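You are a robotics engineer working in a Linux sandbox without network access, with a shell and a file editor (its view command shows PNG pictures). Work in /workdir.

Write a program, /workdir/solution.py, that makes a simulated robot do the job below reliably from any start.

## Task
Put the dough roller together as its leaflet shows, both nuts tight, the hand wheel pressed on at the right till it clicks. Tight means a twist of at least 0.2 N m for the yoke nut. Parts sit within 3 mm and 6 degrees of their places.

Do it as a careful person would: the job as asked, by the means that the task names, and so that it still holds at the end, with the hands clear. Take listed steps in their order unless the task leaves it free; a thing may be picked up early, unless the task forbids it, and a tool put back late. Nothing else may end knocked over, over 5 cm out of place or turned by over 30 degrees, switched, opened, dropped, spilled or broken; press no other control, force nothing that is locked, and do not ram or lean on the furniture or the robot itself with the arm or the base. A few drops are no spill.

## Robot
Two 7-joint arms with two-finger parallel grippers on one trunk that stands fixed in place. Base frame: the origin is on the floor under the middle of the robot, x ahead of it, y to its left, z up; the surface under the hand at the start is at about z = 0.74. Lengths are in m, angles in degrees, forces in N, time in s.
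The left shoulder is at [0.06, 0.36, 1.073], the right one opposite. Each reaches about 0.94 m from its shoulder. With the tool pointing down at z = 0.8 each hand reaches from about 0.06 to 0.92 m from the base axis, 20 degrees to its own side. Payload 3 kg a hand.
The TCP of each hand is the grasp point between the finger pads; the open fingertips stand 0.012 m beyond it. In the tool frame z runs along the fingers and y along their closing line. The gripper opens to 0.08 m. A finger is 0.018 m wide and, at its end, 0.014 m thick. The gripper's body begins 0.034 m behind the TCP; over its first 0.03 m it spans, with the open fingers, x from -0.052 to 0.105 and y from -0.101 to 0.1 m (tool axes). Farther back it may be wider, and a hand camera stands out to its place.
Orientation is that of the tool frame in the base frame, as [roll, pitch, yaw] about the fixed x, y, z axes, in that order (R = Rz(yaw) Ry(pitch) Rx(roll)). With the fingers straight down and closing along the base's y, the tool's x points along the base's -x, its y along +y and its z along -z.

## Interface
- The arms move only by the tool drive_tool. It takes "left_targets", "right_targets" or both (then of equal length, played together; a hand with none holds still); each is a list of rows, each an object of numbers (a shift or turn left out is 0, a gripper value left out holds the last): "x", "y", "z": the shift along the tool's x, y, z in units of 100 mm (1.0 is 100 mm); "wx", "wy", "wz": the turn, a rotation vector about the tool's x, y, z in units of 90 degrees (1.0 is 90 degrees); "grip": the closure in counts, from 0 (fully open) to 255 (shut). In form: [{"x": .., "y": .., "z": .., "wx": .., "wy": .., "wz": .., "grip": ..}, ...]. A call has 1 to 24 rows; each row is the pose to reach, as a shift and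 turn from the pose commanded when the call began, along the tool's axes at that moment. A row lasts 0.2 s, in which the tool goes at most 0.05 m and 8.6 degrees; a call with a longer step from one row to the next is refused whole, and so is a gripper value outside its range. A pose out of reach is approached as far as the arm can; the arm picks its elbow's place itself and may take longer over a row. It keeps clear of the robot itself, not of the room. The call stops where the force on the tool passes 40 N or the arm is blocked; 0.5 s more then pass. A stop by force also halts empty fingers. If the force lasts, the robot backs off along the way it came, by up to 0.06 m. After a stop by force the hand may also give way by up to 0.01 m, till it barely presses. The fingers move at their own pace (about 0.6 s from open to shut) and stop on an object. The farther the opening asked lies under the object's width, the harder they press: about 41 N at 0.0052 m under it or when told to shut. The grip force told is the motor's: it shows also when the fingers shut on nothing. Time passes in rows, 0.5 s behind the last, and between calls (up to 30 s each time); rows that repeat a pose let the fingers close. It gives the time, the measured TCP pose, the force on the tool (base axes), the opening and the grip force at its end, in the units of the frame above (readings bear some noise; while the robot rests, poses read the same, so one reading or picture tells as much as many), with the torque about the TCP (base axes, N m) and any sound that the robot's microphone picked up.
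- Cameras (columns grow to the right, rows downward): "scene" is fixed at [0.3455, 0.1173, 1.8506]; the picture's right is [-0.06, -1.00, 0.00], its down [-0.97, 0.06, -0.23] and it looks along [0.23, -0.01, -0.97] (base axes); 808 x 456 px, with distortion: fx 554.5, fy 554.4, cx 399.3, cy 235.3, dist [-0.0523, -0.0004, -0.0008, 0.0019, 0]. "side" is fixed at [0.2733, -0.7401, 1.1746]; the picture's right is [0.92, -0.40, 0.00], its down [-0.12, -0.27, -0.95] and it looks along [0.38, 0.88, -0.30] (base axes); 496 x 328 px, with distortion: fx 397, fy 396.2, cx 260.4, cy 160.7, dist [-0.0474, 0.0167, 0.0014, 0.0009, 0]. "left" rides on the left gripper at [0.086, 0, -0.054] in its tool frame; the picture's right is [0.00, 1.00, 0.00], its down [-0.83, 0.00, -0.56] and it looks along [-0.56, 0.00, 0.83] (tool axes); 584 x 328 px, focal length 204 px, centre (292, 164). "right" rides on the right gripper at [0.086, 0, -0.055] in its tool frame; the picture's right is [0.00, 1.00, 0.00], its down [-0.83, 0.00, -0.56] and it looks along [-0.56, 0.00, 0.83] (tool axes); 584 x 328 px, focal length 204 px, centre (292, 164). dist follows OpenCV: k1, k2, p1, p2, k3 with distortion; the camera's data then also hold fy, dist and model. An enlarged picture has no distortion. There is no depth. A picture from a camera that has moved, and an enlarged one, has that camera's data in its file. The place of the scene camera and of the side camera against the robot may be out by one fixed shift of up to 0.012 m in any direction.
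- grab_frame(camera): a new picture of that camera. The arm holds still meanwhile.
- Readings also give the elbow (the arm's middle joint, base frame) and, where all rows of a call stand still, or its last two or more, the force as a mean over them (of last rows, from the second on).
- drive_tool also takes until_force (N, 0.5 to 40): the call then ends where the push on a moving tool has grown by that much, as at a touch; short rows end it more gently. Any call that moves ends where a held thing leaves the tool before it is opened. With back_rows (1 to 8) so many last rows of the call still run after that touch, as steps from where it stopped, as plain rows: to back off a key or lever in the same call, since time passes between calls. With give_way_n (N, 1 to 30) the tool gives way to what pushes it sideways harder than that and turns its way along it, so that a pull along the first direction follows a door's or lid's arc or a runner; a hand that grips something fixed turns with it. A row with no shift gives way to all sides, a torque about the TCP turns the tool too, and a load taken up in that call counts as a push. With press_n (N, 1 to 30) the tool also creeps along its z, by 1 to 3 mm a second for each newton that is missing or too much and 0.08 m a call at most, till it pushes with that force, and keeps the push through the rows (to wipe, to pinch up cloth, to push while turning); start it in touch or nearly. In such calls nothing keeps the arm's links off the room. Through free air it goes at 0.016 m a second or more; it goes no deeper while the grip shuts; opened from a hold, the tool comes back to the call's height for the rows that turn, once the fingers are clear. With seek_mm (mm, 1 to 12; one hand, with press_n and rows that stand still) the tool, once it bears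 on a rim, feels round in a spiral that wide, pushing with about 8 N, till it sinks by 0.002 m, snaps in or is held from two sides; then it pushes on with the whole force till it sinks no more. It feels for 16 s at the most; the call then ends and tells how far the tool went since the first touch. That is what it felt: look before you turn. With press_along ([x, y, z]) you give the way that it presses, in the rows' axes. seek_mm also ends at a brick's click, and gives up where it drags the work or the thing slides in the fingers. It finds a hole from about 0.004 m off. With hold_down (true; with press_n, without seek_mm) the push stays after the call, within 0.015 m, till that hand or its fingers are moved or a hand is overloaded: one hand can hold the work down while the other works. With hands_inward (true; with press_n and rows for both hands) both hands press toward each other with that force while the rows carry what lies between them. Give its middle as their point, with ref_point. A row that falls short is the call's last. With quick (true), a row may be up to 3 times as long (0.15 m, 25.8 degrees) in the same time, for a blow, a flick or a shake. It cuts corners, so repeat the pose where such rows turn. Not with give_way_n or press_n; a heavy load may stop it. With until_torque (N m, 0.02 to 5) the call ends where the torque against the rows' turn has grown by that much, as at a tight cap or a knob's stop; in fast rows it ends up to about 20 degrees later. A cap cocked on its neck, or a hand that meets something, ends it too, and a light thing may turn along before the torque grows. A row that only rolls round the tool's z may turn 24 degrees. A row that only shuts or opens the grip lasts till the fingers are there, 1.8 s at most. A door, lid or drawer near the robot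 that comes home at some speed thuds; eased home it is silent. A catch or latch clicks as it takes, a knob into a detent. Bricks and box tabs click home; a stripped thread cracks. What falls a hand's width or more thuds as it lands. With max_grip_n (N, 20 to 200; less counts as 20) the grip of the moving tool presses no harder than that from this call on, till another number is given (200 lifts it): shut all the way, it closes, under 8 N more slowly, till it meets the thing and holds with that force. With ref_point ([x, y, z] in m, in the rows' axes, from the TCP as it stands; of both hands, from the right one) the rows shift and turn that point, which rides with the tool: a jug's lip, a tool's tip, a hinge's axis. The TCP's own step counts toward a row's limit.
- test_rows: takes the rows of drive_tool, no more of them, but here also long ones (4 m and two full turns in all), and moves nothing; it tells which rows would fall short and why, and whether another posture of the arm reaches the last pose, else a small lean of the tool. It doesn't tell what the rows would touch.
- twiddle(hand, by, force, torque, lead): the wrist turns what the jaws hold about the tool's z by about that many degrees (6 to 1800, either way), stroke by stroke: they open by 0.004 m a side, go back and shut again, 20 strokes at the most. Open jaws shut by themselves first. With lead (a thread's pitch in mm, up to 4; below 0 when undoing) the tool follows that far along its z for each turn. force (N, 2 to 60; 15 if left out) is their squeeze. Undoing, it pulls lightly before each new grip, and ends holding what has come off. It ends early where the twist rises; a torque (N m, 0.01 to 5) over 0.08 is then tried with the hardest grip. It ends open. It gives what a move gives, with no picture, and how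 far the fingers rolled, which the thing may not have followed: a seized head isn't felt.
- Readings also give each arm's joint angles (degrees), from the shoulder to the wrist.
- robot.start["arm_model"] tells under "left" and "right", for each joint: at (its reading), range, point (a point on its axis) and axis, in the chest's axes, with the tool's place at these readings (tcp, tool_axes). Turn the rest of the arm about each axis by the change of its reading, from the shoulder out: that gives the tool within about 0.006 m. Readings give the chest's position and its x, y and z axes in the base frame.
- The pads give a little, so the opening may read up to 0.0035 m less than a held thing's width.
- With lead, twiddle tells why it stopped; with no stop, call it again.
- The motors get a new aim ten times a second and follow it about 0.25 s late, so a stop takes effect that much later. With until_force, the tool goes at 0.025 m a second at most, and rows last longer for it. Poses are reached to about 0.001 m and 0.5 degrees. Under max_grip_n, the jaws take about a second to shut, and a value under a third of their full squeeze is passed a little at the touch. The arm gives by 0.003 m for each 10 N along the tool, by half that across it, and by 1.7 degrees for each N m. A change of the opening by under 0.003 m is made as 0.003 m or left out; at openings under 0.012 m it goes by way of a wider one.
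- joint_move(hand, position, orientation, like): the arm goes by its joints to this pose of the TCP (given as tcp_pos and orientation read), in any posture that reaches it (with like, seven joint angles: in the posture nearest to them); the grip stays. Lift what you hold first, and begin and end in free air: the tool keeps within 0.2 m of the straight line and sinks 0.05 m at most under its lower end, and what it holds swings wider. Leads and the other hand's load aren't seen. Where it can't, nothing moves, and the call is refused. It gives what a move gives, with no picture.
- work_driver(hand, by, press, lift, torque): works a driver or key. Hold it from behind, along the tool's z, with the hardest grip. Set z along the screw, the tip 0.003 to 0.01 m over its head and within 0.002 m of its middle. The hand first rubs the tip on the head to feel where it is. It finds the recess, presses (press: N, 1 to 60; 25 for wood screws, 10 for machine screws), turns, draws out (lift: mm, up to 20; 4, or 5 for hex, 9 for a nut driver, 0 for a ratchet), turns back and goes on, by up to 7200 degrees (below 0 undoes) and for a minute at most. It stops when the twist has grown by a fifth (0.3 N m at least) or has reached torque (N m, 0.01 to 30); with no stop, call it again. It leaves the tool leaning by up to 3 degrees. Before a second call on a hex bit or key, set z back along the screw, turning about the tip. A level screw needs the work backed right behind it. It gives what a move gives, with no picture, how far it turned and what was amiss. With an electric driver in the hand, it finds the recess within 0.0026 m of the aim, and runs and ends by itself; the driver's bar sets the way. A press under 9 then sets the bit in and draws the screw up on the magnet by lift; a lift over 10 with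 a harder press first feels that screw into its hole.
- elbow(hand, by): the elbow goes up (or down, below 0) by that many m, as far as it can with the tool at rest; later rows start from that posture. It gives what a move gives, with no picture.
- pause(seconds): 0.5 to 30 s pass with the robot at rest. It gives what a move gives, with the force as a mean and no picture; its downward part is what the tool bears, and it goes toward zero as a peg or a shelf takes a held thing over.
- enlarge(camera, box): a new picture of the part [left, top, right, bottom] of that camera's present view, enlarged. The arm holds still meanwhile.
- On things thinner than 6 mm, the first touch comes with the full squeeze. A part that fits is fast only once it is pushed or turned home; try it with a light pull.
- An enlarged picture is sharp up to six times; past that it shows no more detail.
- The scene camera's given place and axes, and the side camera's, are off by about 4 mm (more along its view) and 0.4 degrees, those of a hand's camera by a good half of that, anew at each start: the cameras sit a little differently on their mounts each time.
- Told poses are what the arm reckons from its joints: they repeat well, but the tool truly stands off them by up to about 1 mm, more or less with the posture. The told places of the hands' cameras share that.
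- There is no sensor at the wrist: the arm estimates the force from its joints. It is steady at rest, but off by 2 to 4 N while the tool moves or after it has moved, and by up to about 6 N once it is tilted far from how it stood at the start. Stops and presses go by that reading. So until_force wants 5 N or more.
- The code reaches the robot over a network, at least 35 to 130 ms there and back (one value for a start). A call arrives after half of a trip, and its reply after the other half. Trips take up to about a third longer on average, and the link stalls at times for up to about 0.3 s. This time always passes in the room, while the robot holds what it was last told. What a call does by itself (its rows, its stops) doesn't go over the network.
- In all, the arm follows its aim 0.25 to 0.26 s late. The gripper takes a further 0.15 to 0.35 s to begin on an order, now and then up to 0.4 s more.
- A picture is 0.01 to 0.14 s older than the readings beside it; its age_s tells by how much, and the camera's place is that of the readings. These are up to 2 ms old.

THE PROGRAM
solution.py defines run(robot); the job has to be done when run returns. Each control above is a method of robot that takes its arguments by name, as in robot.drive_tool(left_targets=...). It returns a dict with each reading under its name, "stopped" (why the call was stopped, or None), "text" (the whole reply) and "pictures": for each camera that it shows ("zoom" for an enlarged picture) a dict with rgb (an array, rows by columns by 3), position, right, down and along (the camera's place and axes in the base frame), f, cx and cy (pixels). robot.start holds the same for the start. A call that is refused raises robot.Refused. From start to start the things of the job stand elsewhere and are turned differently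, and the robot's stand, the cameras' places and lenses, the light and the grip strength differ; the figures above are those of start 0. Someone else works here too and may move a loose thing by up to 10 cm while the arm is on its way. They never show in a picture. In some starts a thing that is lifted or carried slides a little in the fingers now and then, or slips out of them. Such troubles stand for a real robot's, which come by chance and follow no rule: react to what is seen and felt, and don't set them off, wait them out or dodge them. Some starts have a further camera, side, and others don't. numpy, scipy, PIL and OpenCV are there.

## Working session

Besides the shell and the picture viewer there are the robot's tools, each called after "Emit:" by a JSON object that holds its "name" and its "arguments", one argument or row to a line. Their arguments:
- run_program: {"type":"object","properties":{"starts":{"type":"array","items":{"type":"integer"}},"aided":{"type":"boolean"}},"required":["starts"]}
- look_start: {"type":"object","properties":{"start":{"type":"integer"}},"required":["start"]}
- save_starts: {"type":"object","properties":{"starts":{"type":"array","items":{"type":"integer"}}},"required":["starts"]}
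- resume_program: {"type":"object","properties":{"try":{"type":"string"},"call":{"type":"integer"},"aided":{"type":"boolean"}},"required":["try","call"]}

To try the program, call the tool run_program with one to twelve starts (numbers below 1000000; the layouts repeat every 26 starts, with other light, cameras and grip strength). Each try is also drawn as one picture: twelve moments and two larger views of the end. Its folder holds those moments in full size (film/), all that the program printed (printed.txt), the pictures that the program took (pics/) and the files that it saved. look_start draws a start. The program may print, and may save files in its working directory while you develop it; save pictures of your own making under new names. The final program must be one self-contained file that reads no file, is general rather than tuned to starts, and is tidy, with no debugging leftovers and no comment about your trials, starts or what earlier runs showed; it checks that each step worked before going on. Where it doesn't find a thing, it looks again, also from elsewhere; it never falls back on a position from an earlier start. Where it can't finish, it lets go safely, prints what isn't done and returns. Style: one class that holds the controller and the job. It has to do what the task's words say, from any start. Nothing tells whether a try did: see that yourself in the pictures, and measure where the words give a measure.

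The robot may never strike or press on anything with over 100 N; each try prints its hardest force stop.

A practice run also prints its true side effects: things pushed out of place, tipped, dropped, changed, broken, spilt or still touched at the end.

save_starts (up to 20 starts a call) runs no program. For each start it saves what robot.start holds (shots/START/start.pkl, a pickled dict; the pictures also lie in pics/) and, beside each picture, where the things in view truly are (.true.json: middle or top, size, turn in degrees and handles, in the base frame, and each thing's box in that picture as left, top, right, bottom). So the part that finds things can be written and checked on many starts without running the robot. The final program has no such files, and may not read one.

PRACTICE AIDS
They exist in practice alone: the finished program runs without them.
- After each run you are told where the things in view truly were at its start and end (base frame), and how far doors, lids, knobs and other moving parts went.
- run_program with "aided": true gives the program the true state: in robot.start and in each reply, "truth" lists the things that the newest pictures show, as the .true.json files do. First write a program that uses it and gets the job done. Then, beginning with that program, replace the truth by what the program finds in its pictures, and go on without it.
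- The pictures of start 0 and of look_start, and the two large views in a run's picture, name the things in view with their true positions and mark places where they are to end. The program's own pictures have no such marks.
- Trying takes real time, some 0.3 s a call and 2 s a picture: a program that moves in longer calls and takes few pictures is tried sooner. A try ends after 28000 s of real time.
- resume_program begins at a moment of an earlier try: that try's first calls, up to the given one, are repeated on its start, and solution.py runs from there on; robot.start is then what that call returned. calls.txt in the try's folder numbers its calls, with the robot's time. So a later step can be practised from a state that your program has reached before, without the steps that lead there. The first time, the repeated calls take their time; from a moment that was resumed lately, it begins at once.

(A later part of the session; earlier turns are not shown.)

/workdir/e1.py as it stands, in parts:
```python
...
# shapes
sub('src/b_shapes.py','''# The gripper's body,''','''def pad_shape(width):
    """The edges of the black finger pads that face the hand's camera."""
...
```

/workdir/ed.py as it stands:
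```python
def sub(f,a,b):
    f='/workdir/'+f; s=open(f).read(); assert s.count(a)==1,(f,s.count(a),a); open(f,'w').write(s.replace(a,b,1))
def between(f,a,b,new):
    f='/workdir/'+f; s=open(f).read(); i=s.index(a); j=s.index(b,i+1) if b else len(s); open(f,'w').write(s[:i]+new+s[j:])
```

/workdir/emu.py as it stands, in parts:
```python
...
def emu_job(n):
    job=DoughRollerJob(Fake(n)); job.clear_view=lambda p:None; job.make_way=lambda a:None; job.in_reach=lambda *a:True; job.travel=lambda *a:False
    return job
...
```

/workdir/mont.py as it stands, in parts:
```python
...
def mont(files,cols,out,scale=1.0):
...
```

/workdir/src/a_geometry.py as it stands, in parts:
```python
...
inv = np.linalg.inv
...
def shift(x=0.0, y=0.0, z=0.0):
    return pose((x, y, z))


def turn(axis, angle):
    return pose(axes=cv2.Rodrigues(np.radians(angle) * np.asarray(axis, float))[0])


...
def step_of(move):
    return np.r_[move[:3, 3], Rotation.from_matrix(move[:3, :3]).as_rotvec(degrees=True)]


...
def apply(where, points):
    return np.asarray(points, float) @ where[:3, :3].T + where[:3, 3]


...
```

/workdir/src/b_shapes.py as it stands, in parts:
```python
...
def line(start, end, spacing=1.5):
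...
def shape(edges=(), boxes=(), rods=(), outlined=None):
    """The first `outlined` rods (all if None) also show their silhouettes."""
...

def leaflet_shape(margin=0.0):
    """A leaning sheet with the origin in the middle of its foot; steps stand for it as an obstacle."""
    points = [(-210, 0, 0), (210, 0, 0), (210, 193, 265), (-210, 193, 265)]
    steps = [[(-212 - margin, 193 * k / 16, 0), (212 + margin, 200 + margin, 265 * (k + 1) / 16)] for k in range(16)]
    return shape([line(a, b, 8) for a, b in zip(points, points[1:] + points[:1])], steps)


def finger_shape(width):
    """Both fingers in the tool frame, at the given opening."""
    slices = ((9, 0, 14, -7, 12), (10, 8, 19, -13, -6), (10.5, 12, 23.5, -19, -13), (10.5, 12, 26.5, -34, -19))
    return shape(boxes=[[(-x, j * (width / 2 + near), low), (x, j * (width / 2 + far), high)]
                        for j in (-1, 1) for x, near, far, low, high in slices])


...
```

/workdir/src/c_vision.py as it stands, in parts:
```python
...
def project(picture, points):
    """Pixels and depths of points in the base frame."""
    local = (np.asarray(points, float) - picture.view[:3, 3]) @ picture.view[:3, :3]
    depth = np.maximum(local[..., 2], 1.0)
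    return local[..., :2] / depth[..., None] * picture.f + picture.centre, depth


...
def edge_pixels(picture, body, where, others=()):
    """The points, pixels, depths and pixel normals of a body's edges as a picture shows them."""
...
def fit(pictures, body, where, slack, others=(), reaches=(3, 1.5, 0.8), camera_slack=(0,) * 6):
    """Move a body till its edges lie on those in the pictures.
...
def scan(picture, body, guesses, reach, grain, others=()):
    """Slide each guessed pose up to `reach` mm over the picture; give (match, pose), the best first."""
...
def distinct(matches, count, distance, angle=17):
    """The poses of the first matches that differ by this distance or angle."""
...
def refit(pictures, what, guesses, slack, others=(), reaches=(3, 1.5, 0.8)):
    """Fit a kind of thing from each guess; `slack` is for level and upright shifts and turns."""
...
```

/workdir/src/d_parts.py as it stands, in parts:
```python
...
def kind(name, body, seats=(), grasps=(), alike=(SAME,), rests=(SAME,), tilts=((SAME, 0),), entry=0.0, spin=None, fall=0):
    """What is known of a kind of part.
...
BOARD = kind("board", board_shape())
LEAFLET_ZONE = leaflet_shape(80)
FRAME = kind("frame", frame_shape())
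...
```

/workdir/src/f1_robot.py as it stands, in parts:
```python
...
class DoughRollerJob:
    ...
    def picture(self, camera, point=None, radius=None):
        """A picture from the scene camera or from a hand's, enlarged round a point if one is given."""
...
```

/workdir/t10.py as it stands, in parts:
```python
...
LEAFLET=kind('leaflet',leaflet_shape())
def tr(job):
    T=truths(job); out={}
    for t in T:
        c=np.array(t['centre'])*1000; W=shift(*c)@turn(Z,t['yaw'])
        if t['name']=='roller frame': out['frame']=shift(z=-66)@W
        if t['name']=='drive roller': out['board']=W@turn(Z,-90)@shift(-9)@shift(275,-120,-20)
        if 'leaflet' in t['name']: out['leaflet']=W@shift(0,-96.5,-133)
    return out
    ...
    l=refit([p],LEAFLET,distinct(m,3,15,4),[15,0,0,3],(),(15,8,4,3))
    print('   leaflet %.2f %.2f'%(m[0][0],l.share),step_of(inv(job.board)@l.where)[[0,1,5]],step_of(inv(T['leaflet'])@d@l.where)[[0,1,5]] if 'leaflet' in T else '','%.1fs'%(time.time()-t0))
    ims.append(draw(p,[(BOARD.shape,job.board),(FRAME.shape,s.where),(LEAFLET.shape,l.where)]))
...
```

View /workdir/v/m.png

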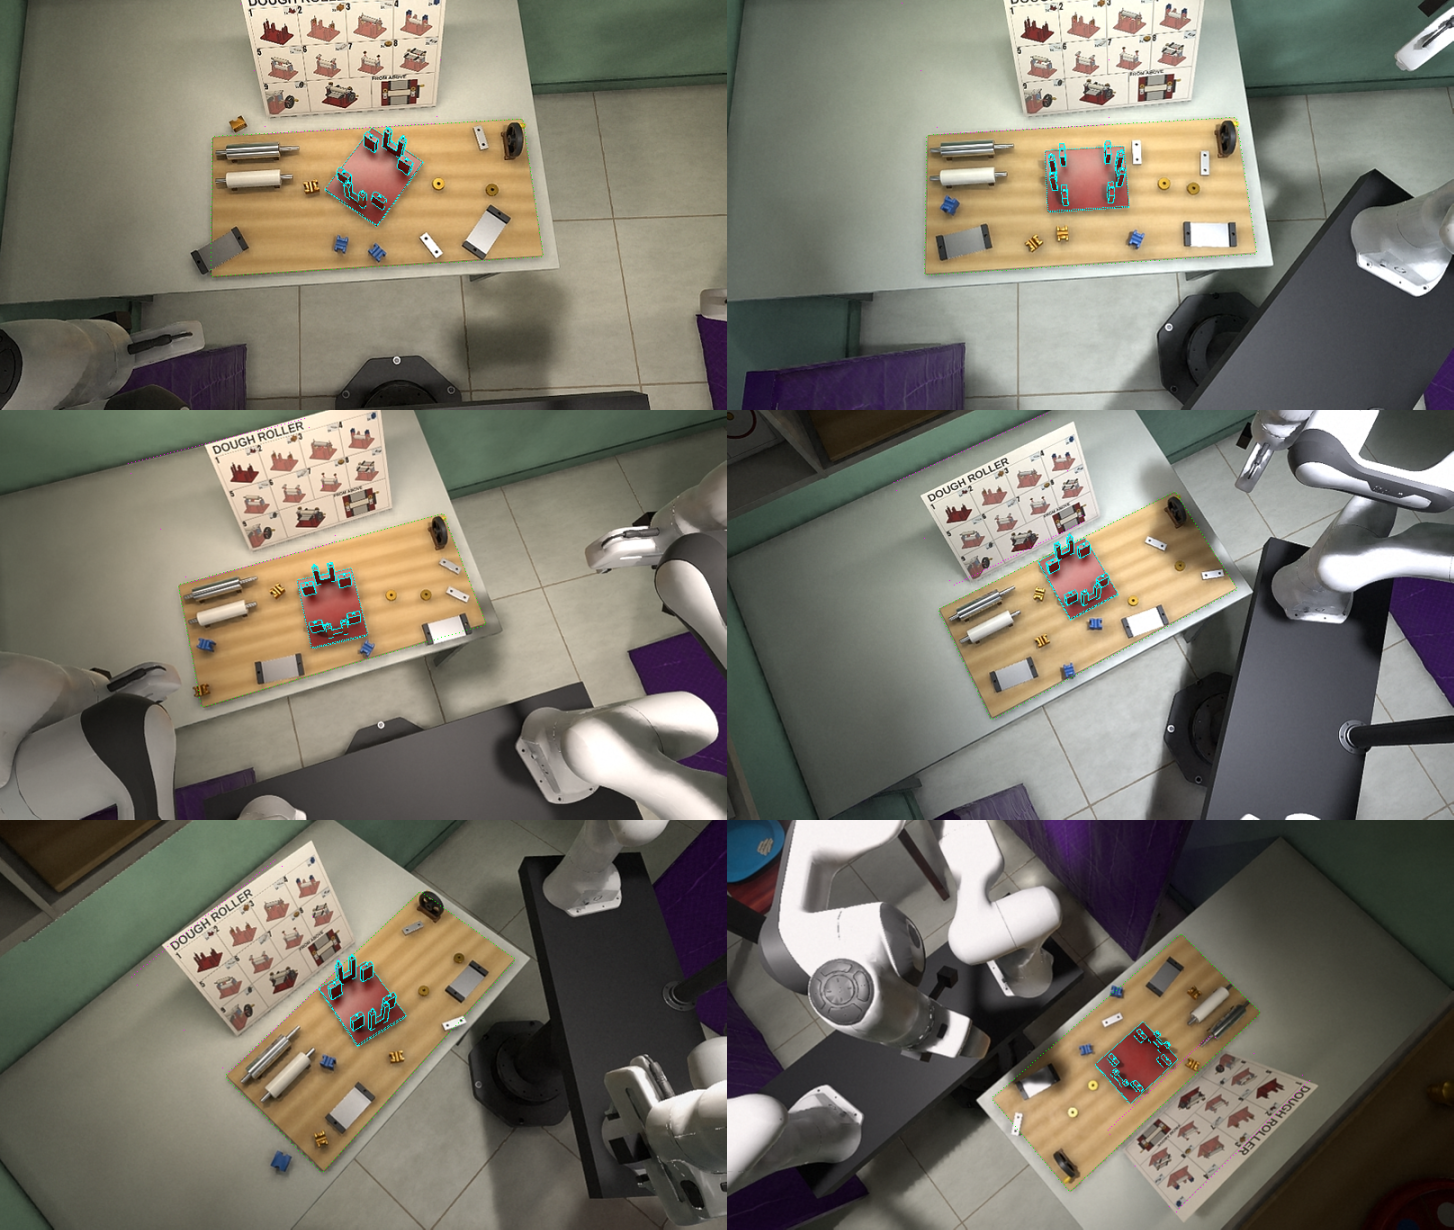

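```bash
cd /workdir; cat > t11.py <<'E'
exec(open('t10.py').read().split('ims=[]')[0])
def lf(w,d,h,z0=0):
    points=[(-w,0,z0),(w,0,z0),(w,d,h),(-w,d,h)]
    return shape([line(a,b,5) for a,b in zip(points,points[1:]+points[:1])],[[(-w,d,0),(w,d+1,1)]])
ims=[];S=[]
for n in range(13):
    job=emu_job(n); T=tr(job); p=job.picture(job.scene); told=p.view
    w=scan(p,BOARD.shape,[job.board@turn(Z,y) for y in range(-180,0,2)],300,6)[0][1]
    job.board=fit([p],BOARD.shape,w,np.diag([20,20,0,0,0,3]),(),(20,10,5,3),(0,0,12,.4,.4,0)); job.scene.trim=inv(told)@p.view
    L=kind('l',lf(210,193,265)); o=[(BOARD.shape,job.board)]
    m=scan(p,L.shape,[job.board@shift(0,200,-12)@turn(Z,y) for y in range(-15,16,2)],130,5,o)
    l=refit([p],L,distinct(m,3,15,4),[15,0,0,3],o,(15,8,4,3)); d=T['board']@inv(job.board)
    print(n,'leaflet %.2f %.2f'%(m[0][0],l.share),step_of(inv(job.board)@l.where)[[0,1,5]],step_of(inv(T['leaflet'])@d@l.where)[[0,1,5]] if 'leaflet' in T else '')
    S.append((p,l.where,o))
    im=p.rgb[...,::-1].copy()
    for u in edge_pixels(p,L.shape,l.where)[1]: cv2.circle(im,tuple(np.round(u).astype(int)),1,(255,0,255),-1)
    ims.append(im)
mont(ims[:12],3,'v/m.png',.6)
for P in [(210,193,265,0),(200,193,265,0),(205,193,265,0),(215,193,265,0),(210,175,240,0),(210,185,255,0),(210,200,275,0),(210,175,265,0),(210,210,265,0)]:
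    L=kind('l',lf(*P)); print(P,np.mean([refit([p],L,[w],[15,0,0,3],o,(15,8,4,3)).share for p,w,o in S]))
E
python3 t11.py
```

```text
0 leaflet 0.47 0.63 [-37.28 216.38   2.43] 
1 leaflet 0.45 0.66 [ 67.06 209.9    2.4 ] [-1.07 -5.31 -0.6 ]
2 leaflet 0.53 0.51 [ 37.98 215.3    2.45] 
3 leaflet 0.57 0.43 [-58.04 195.5   -0.09] 
4 leaflet 0.62 0.49 [-77.44 208.68  -4.72] 
5 leaflet 0.42 0.36 [-15.01 118.6   -0.07] [ -3.01 -62.9   -0.07]
6 leaflet 0.63 0.45 [-22.34 208.4   -1.58] 
7 leaflet 0.31 0.23 [-39.88  88.81   4.19] 
8 leaflet 0.45 0.50 [ 72.2  220.76   0.07] 
9 leaflet 0.40 0.53 [-70.56 169.51  -5.3 ] [ -1.85 -41.35  -0.3 ]
10 leaflet 0.33 0.44 [ -0.37 218.81   7.18] [ 5.12 -3.79  4.18]
11 leaflet 0.50 0.40 [ 88.7  190.54  -4.83] 
12 leaflet 0.37 0.29 [ -0.15 139.56  -1.9 ] 
(210, 193, 265, 0) 0.4708333009448934
(200, 193, 265, 0) 0.3785805751368707
(205, 193, 265, 0) 0.42376299625980085
(215, 193, 265, 0) 0.4801462198793383
(210, 175, 240, 0) 0.4665175425298906
(210, 185, 255, 0) 0.44517871099309986
(210, 200, 275, 0) 0.4645853728754797
(210, 175, 265, 0) 0.44337648773328053
(210, 210, 265, 0) 0.47401799270482936
```

View /workdir/v/m.png

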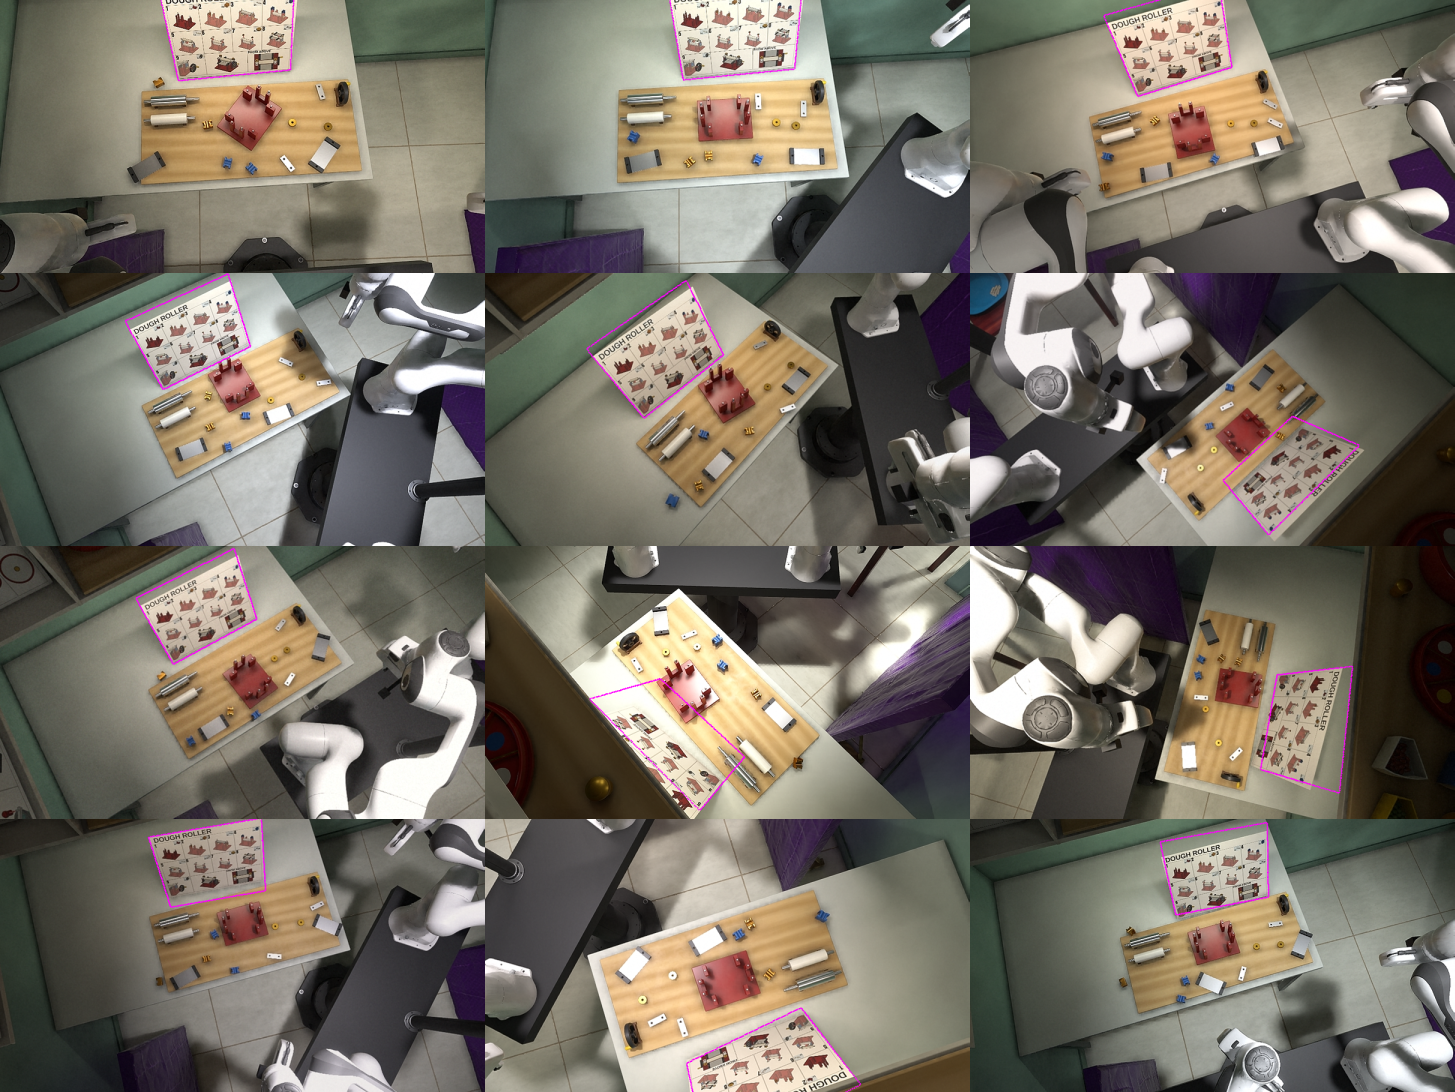

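```bash
cd /workdir; grep -ho '{"name": "[^"]*leaflet[^}]*}' shots/*/pics/*.true.json | cut -c1-200| sort -u | head -8; cat > t12.py <<'E'
exec(open('t10.py').read().split('ims=[]')[0])
ims=[]
for n in (1,5,9,10):
    job=emu_job(n); T=tr(job); p=job.picture(job.scene); told=p.view
    w=scan(p,BOARD.shape,[job.board@turn(Z,y) for y in range(-180,0,2)],300,6)[0][1]
    job.board=fit([p],BOARD.shape,w,np.diag([20,20,0,0,0,3]),(),(20,10,5,3),(0,0,12,.4,.4,0)); d=T['board']@inv(job.board); p.view=d@p.view
    W=T['leaflet']@shift(0,96.5,133)@turn(X,54)
    u,v=np.meshgrid(np.arange(-250,250.),np.arange(200,-200.,-1)); px=project(p,apply(W,np.stack([u,v,0*u],-1)))[0].astype(np.float32)
    im=cv2.remap(p.rgb[...,::-1].copy(),px,None,cv2.INTER_CUBIC)
    for k in range(0,500,50): cv2.line(im,(k,0),(k,8),(255,0,0)); cv2.line(im,(0,k),(8,k),(255,0,0))
    ims.append(im)
mont(ims,2,'v/m.png',1.2)
E
python3 t12.py
```

```text
{"name": "dough roller leaflet", "centre": [0.723, 0.432, 0.873], "size": [0.42, 0.193, 0.265], "yaw": -90.0, "tilt": 0, "foot_top_z": [0.74, 1.005], "box": [130, 172, 338, 319]}
{"name": "dough roller leaflet", "centre": [0.723, 0.432, 0.873], "size": [0.42, 0.193, 0.265], "yaw": -90.0, "tilt": 0, "foot_top_z": [0.74, 1.005], "box": [192, 96, 347, 217]}
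{"name": "dough roller leaflet", "centre": [0.723, 0.432, 0.873], "size": [0.42, 0.193, 0.265], "yaw": -90.0, "tilt": 0, "foot_top_z": [0.74, 1.005], "box": [371, 85, 584, 273]}
{"name": "dough roller leaflet", "centre": [0.723, 0.432, 0.873], "size": [0.42, 0.193, 0.265], "yaw": -90.0, "tilt": 0, "foot_top_z": [0.74, 1.005], "box": [442, 258, 670, 460]}
{"name": "dough roller leaflet", "centre": [0.823, -0.247, 0.873], "size": [0.42, 0.193, 0.265], "yaw": -132.0, "tilt": 0, "foot_top_z": [0.74, 1.005], "box": [0, 105, 203, 299]}
{"name": "dough roller leaflet", "centre": [0.823, -0.247, 0.873], "size": [0.42, 0.193, 0.265], "yaw": -132.0, "tilt": 0, "foot_top_z": [0.74, 1.005], "box": [117, 114, 365, 328]}
{"name": "dough roller leaflet", "centre": [0.823, -0.247, 0.873], "size": [0.42, 0.193, 0.265], "yaw": -132.0, "tilt": 0, "foot_top_z": [0.74, 1.005], "box": [134, 247, 363, 424]}
{"name": "dough roller leaflet", "centre": [0.823, -0.247, 0.873], "size": [0.42, 0.193, 0.265], "yaw": -132.0, "tilt": 0, "foot_top_z": [0.74, 1.005], "box": [144, 68, 285, 190]}
```

View /workdir/v/m.png

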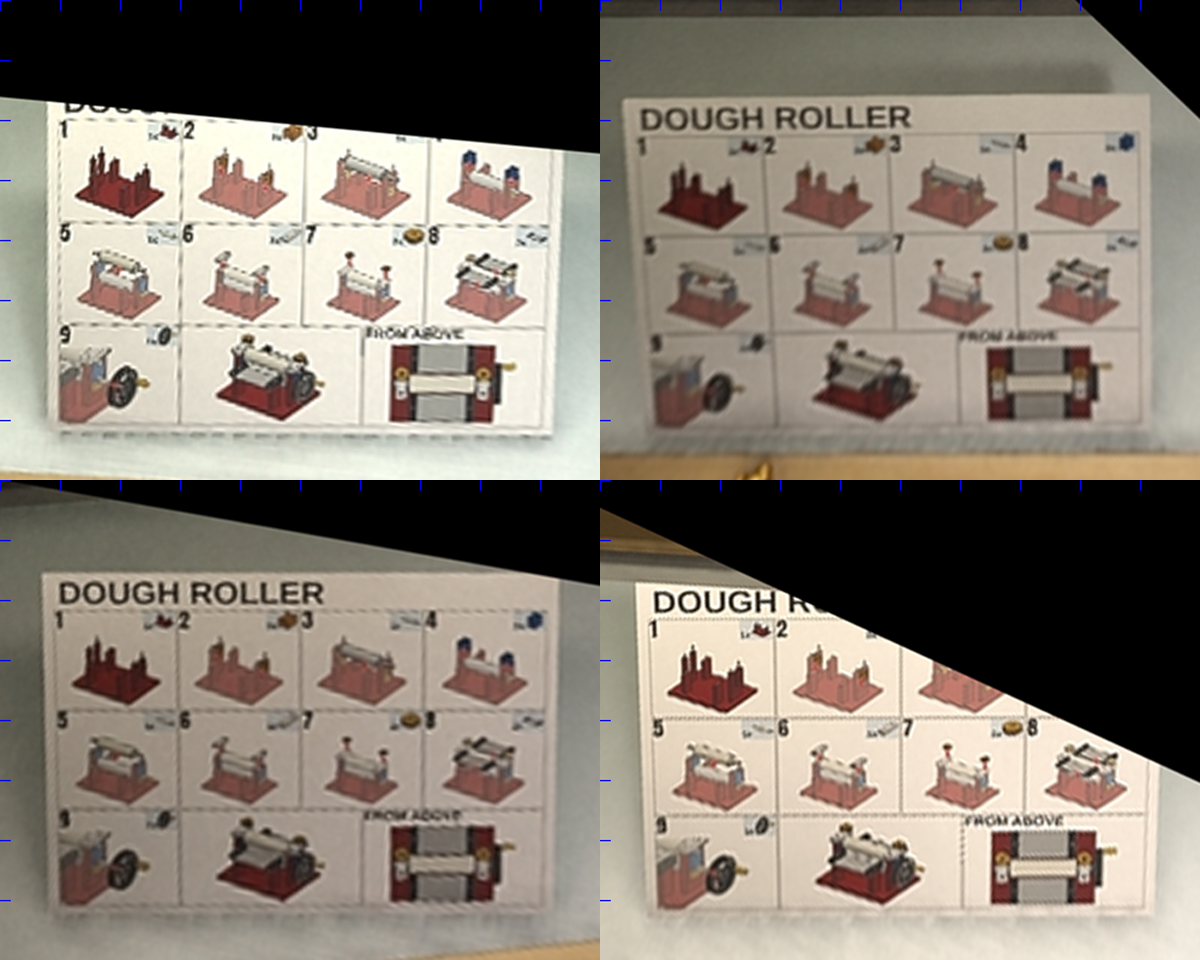

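```bash
cd /workdir; sed -i 's/W=T\[.leaflet.\]@shift(0,96.5,133)@turn(X,54)/W=T["leaflet"]@shift(0,63,133)@turn(X,65)/' t12.py; python3 t12.py
```

```text
(no output)
```

View /workdir/v/m.png

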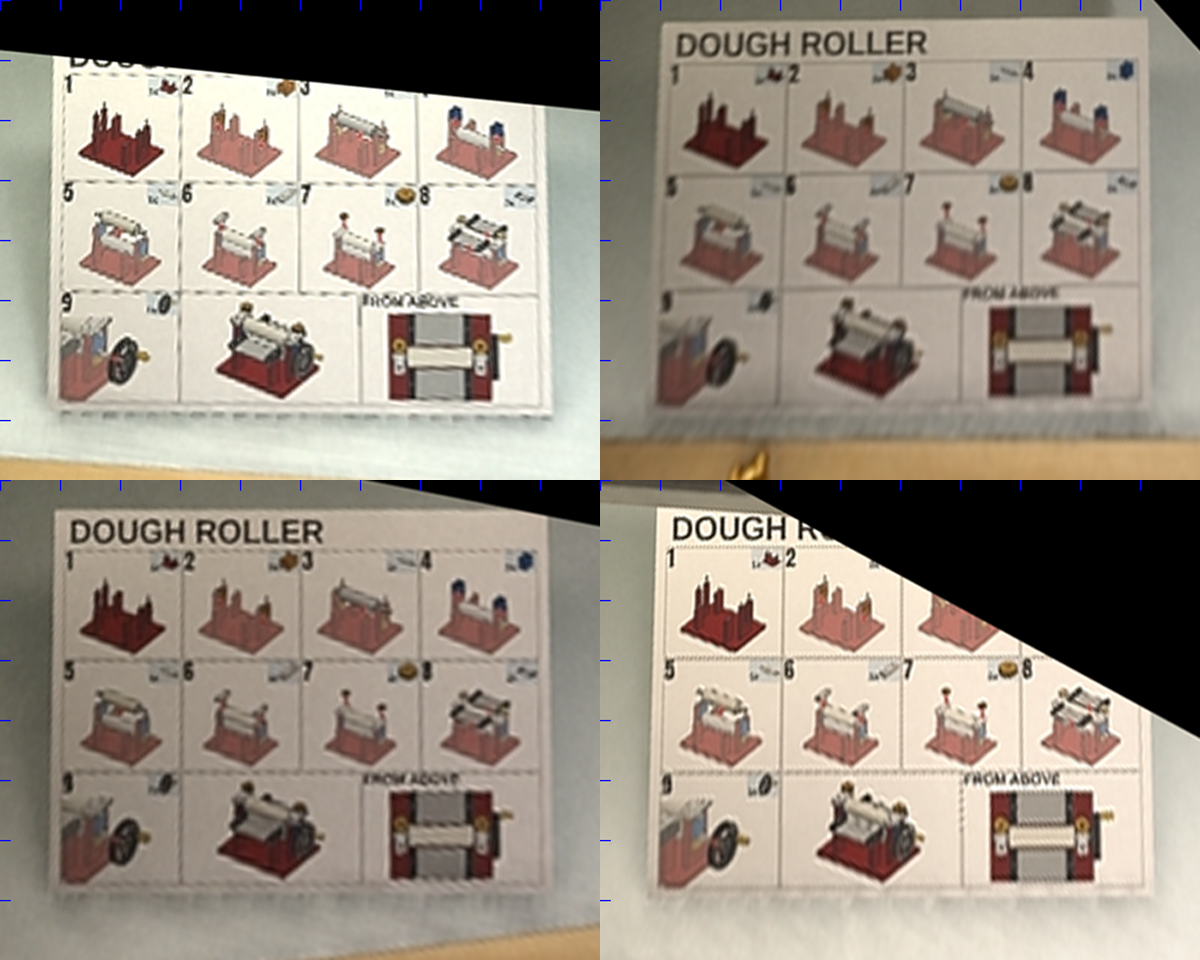

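```bash
cd /workdir; cat > e2.py <<'E'
from ed import *
between('src/b_shapes.py','def leaflet_shape','def finger_shape','''def leaflet_shape(margin=0.0):
    """A leaning sheet with a printed grid, the origin in the middle of its foot; steps fill it out."""
    lines = [((-210, up), (210, up)) for up in (0, 93, 176, 260, 297)] + [((x, 0), (x, 297)) for x in (-210, -101, 210)]
    lines += [((0, 93), (0, 260)), ((101, 93), (101, 260)), ((50, 8), (50, 93))]
    sheet = shift(z=5) @ turn(X, 60)
    steps = [[(-210 - margin, 9.3 * k + 1, 0), (210 + margin, 200 + margin, 16.1 * k + 4)] for k in range(17)]
    return shape([line(*apply(sheet, np.c_[ends, (0, 0)]), 4) for ends in lines], steps)


''')
sub('src/d_parts.py','LEAFLET_ZONE = leaflet_shape(80)','LEAFLET = kind("leaflet", leaflet_shape())\nLEAFLET_ZONE = leaflet_shape(100)')
E
python3 e2.py
cat > t11.py <<'E'
exec(open('t10.py').read().split('ims=[]')[0])
ims=[];S=[]
for n in range(13):
    job=emu_job(n); T=tr(job); p=job.picture(job.scene); told=p.view
    w=scan(p,BOARD.shape,[job.board@turn(Z,y) for y in range(-180,0,2)],300,6)[0][1]
    job.board=fit([p],BOARD.shape,w,np.diag([20,20,0,0,0,3]),(),(20,10,5,3),(0,0,12,.4,.4,0)); job.scene.trim=inv(told)@p.view
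    L=LEAFLET; o=[(BOARD.shape,job.board)]
    p=job.picture(job.scene,apply(job.board,(0,260,100)),320)
    m=scan(p,L.shape,[job.board@shift(0,200,-12)@turn(Z,y) for y in range(-12,13,1)],110,3,o)
    l=refit([p],L,distinct(m,3,15,4),[10,0,0,2],o,(8,4,3)); d=T['board']@inv(job.board)
    print(n,'leaflet %.2f %.2f'%(m[0][0],l.share),step_of(inv(job.board)@l.where)[[0,1,5]],step_of(inv(T['leaflet'])@d@l.where)[[0,1,5]] if 'leaflet' in T else '')
    im=p.rgb[...,::-1].copy()
    for u in edge_pixels(p,L.shape,l.where)[1]: cv2.circle(im,tuple(np.round(u).astype(int)),1,(255,0,255),-1)
    ims.append(im)
mont(ims[1:],3,'v/m.png',.55)
E
python3 t11.py
```

```text
0 leaflet 0.37 0.56 [-39.97 220.17   0.04] 
1 leaflet 0.36 0.52 [ 64.44 220.28   1.08] [-3.15  5.19 -1.92]
2 leaflet 0.45 0.49 [ 35.87 226.8    1.26] 
3 leaflet 0.51 0.43 [-56.42 208.87   1.61] 
4 leaflet 0.44 0.24 [-83.06 221.39  -3.65] 
5 leaflet 0.47 0.45 [-12.67 188.98   0.61] [-0.67  7.48  0.61]
6 leaflet 0.50 0.47 [-23.48 221.39  -2.01] 
7 leaflet 0.28 0.25 [-46.95 160.19   6.84] 
8 leaflet 0.45 0.44 [ 67.72 208.79  -7.27] 
9 leaflet 0.42 0.43 [-62.79 215.93  -4.1 ] [1.84 5.56 0.9 ]
10 leaflet 0.33 0.57 [ -6.71 223.74   2.82] [-0.96  1.46 -0.18]
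11 leaflet 0.49 0.39 [ 89.2  188.35  -2.44] 
12 leaflet 0.48 0.47 [ 23.62 206.59  -0.22] 
```

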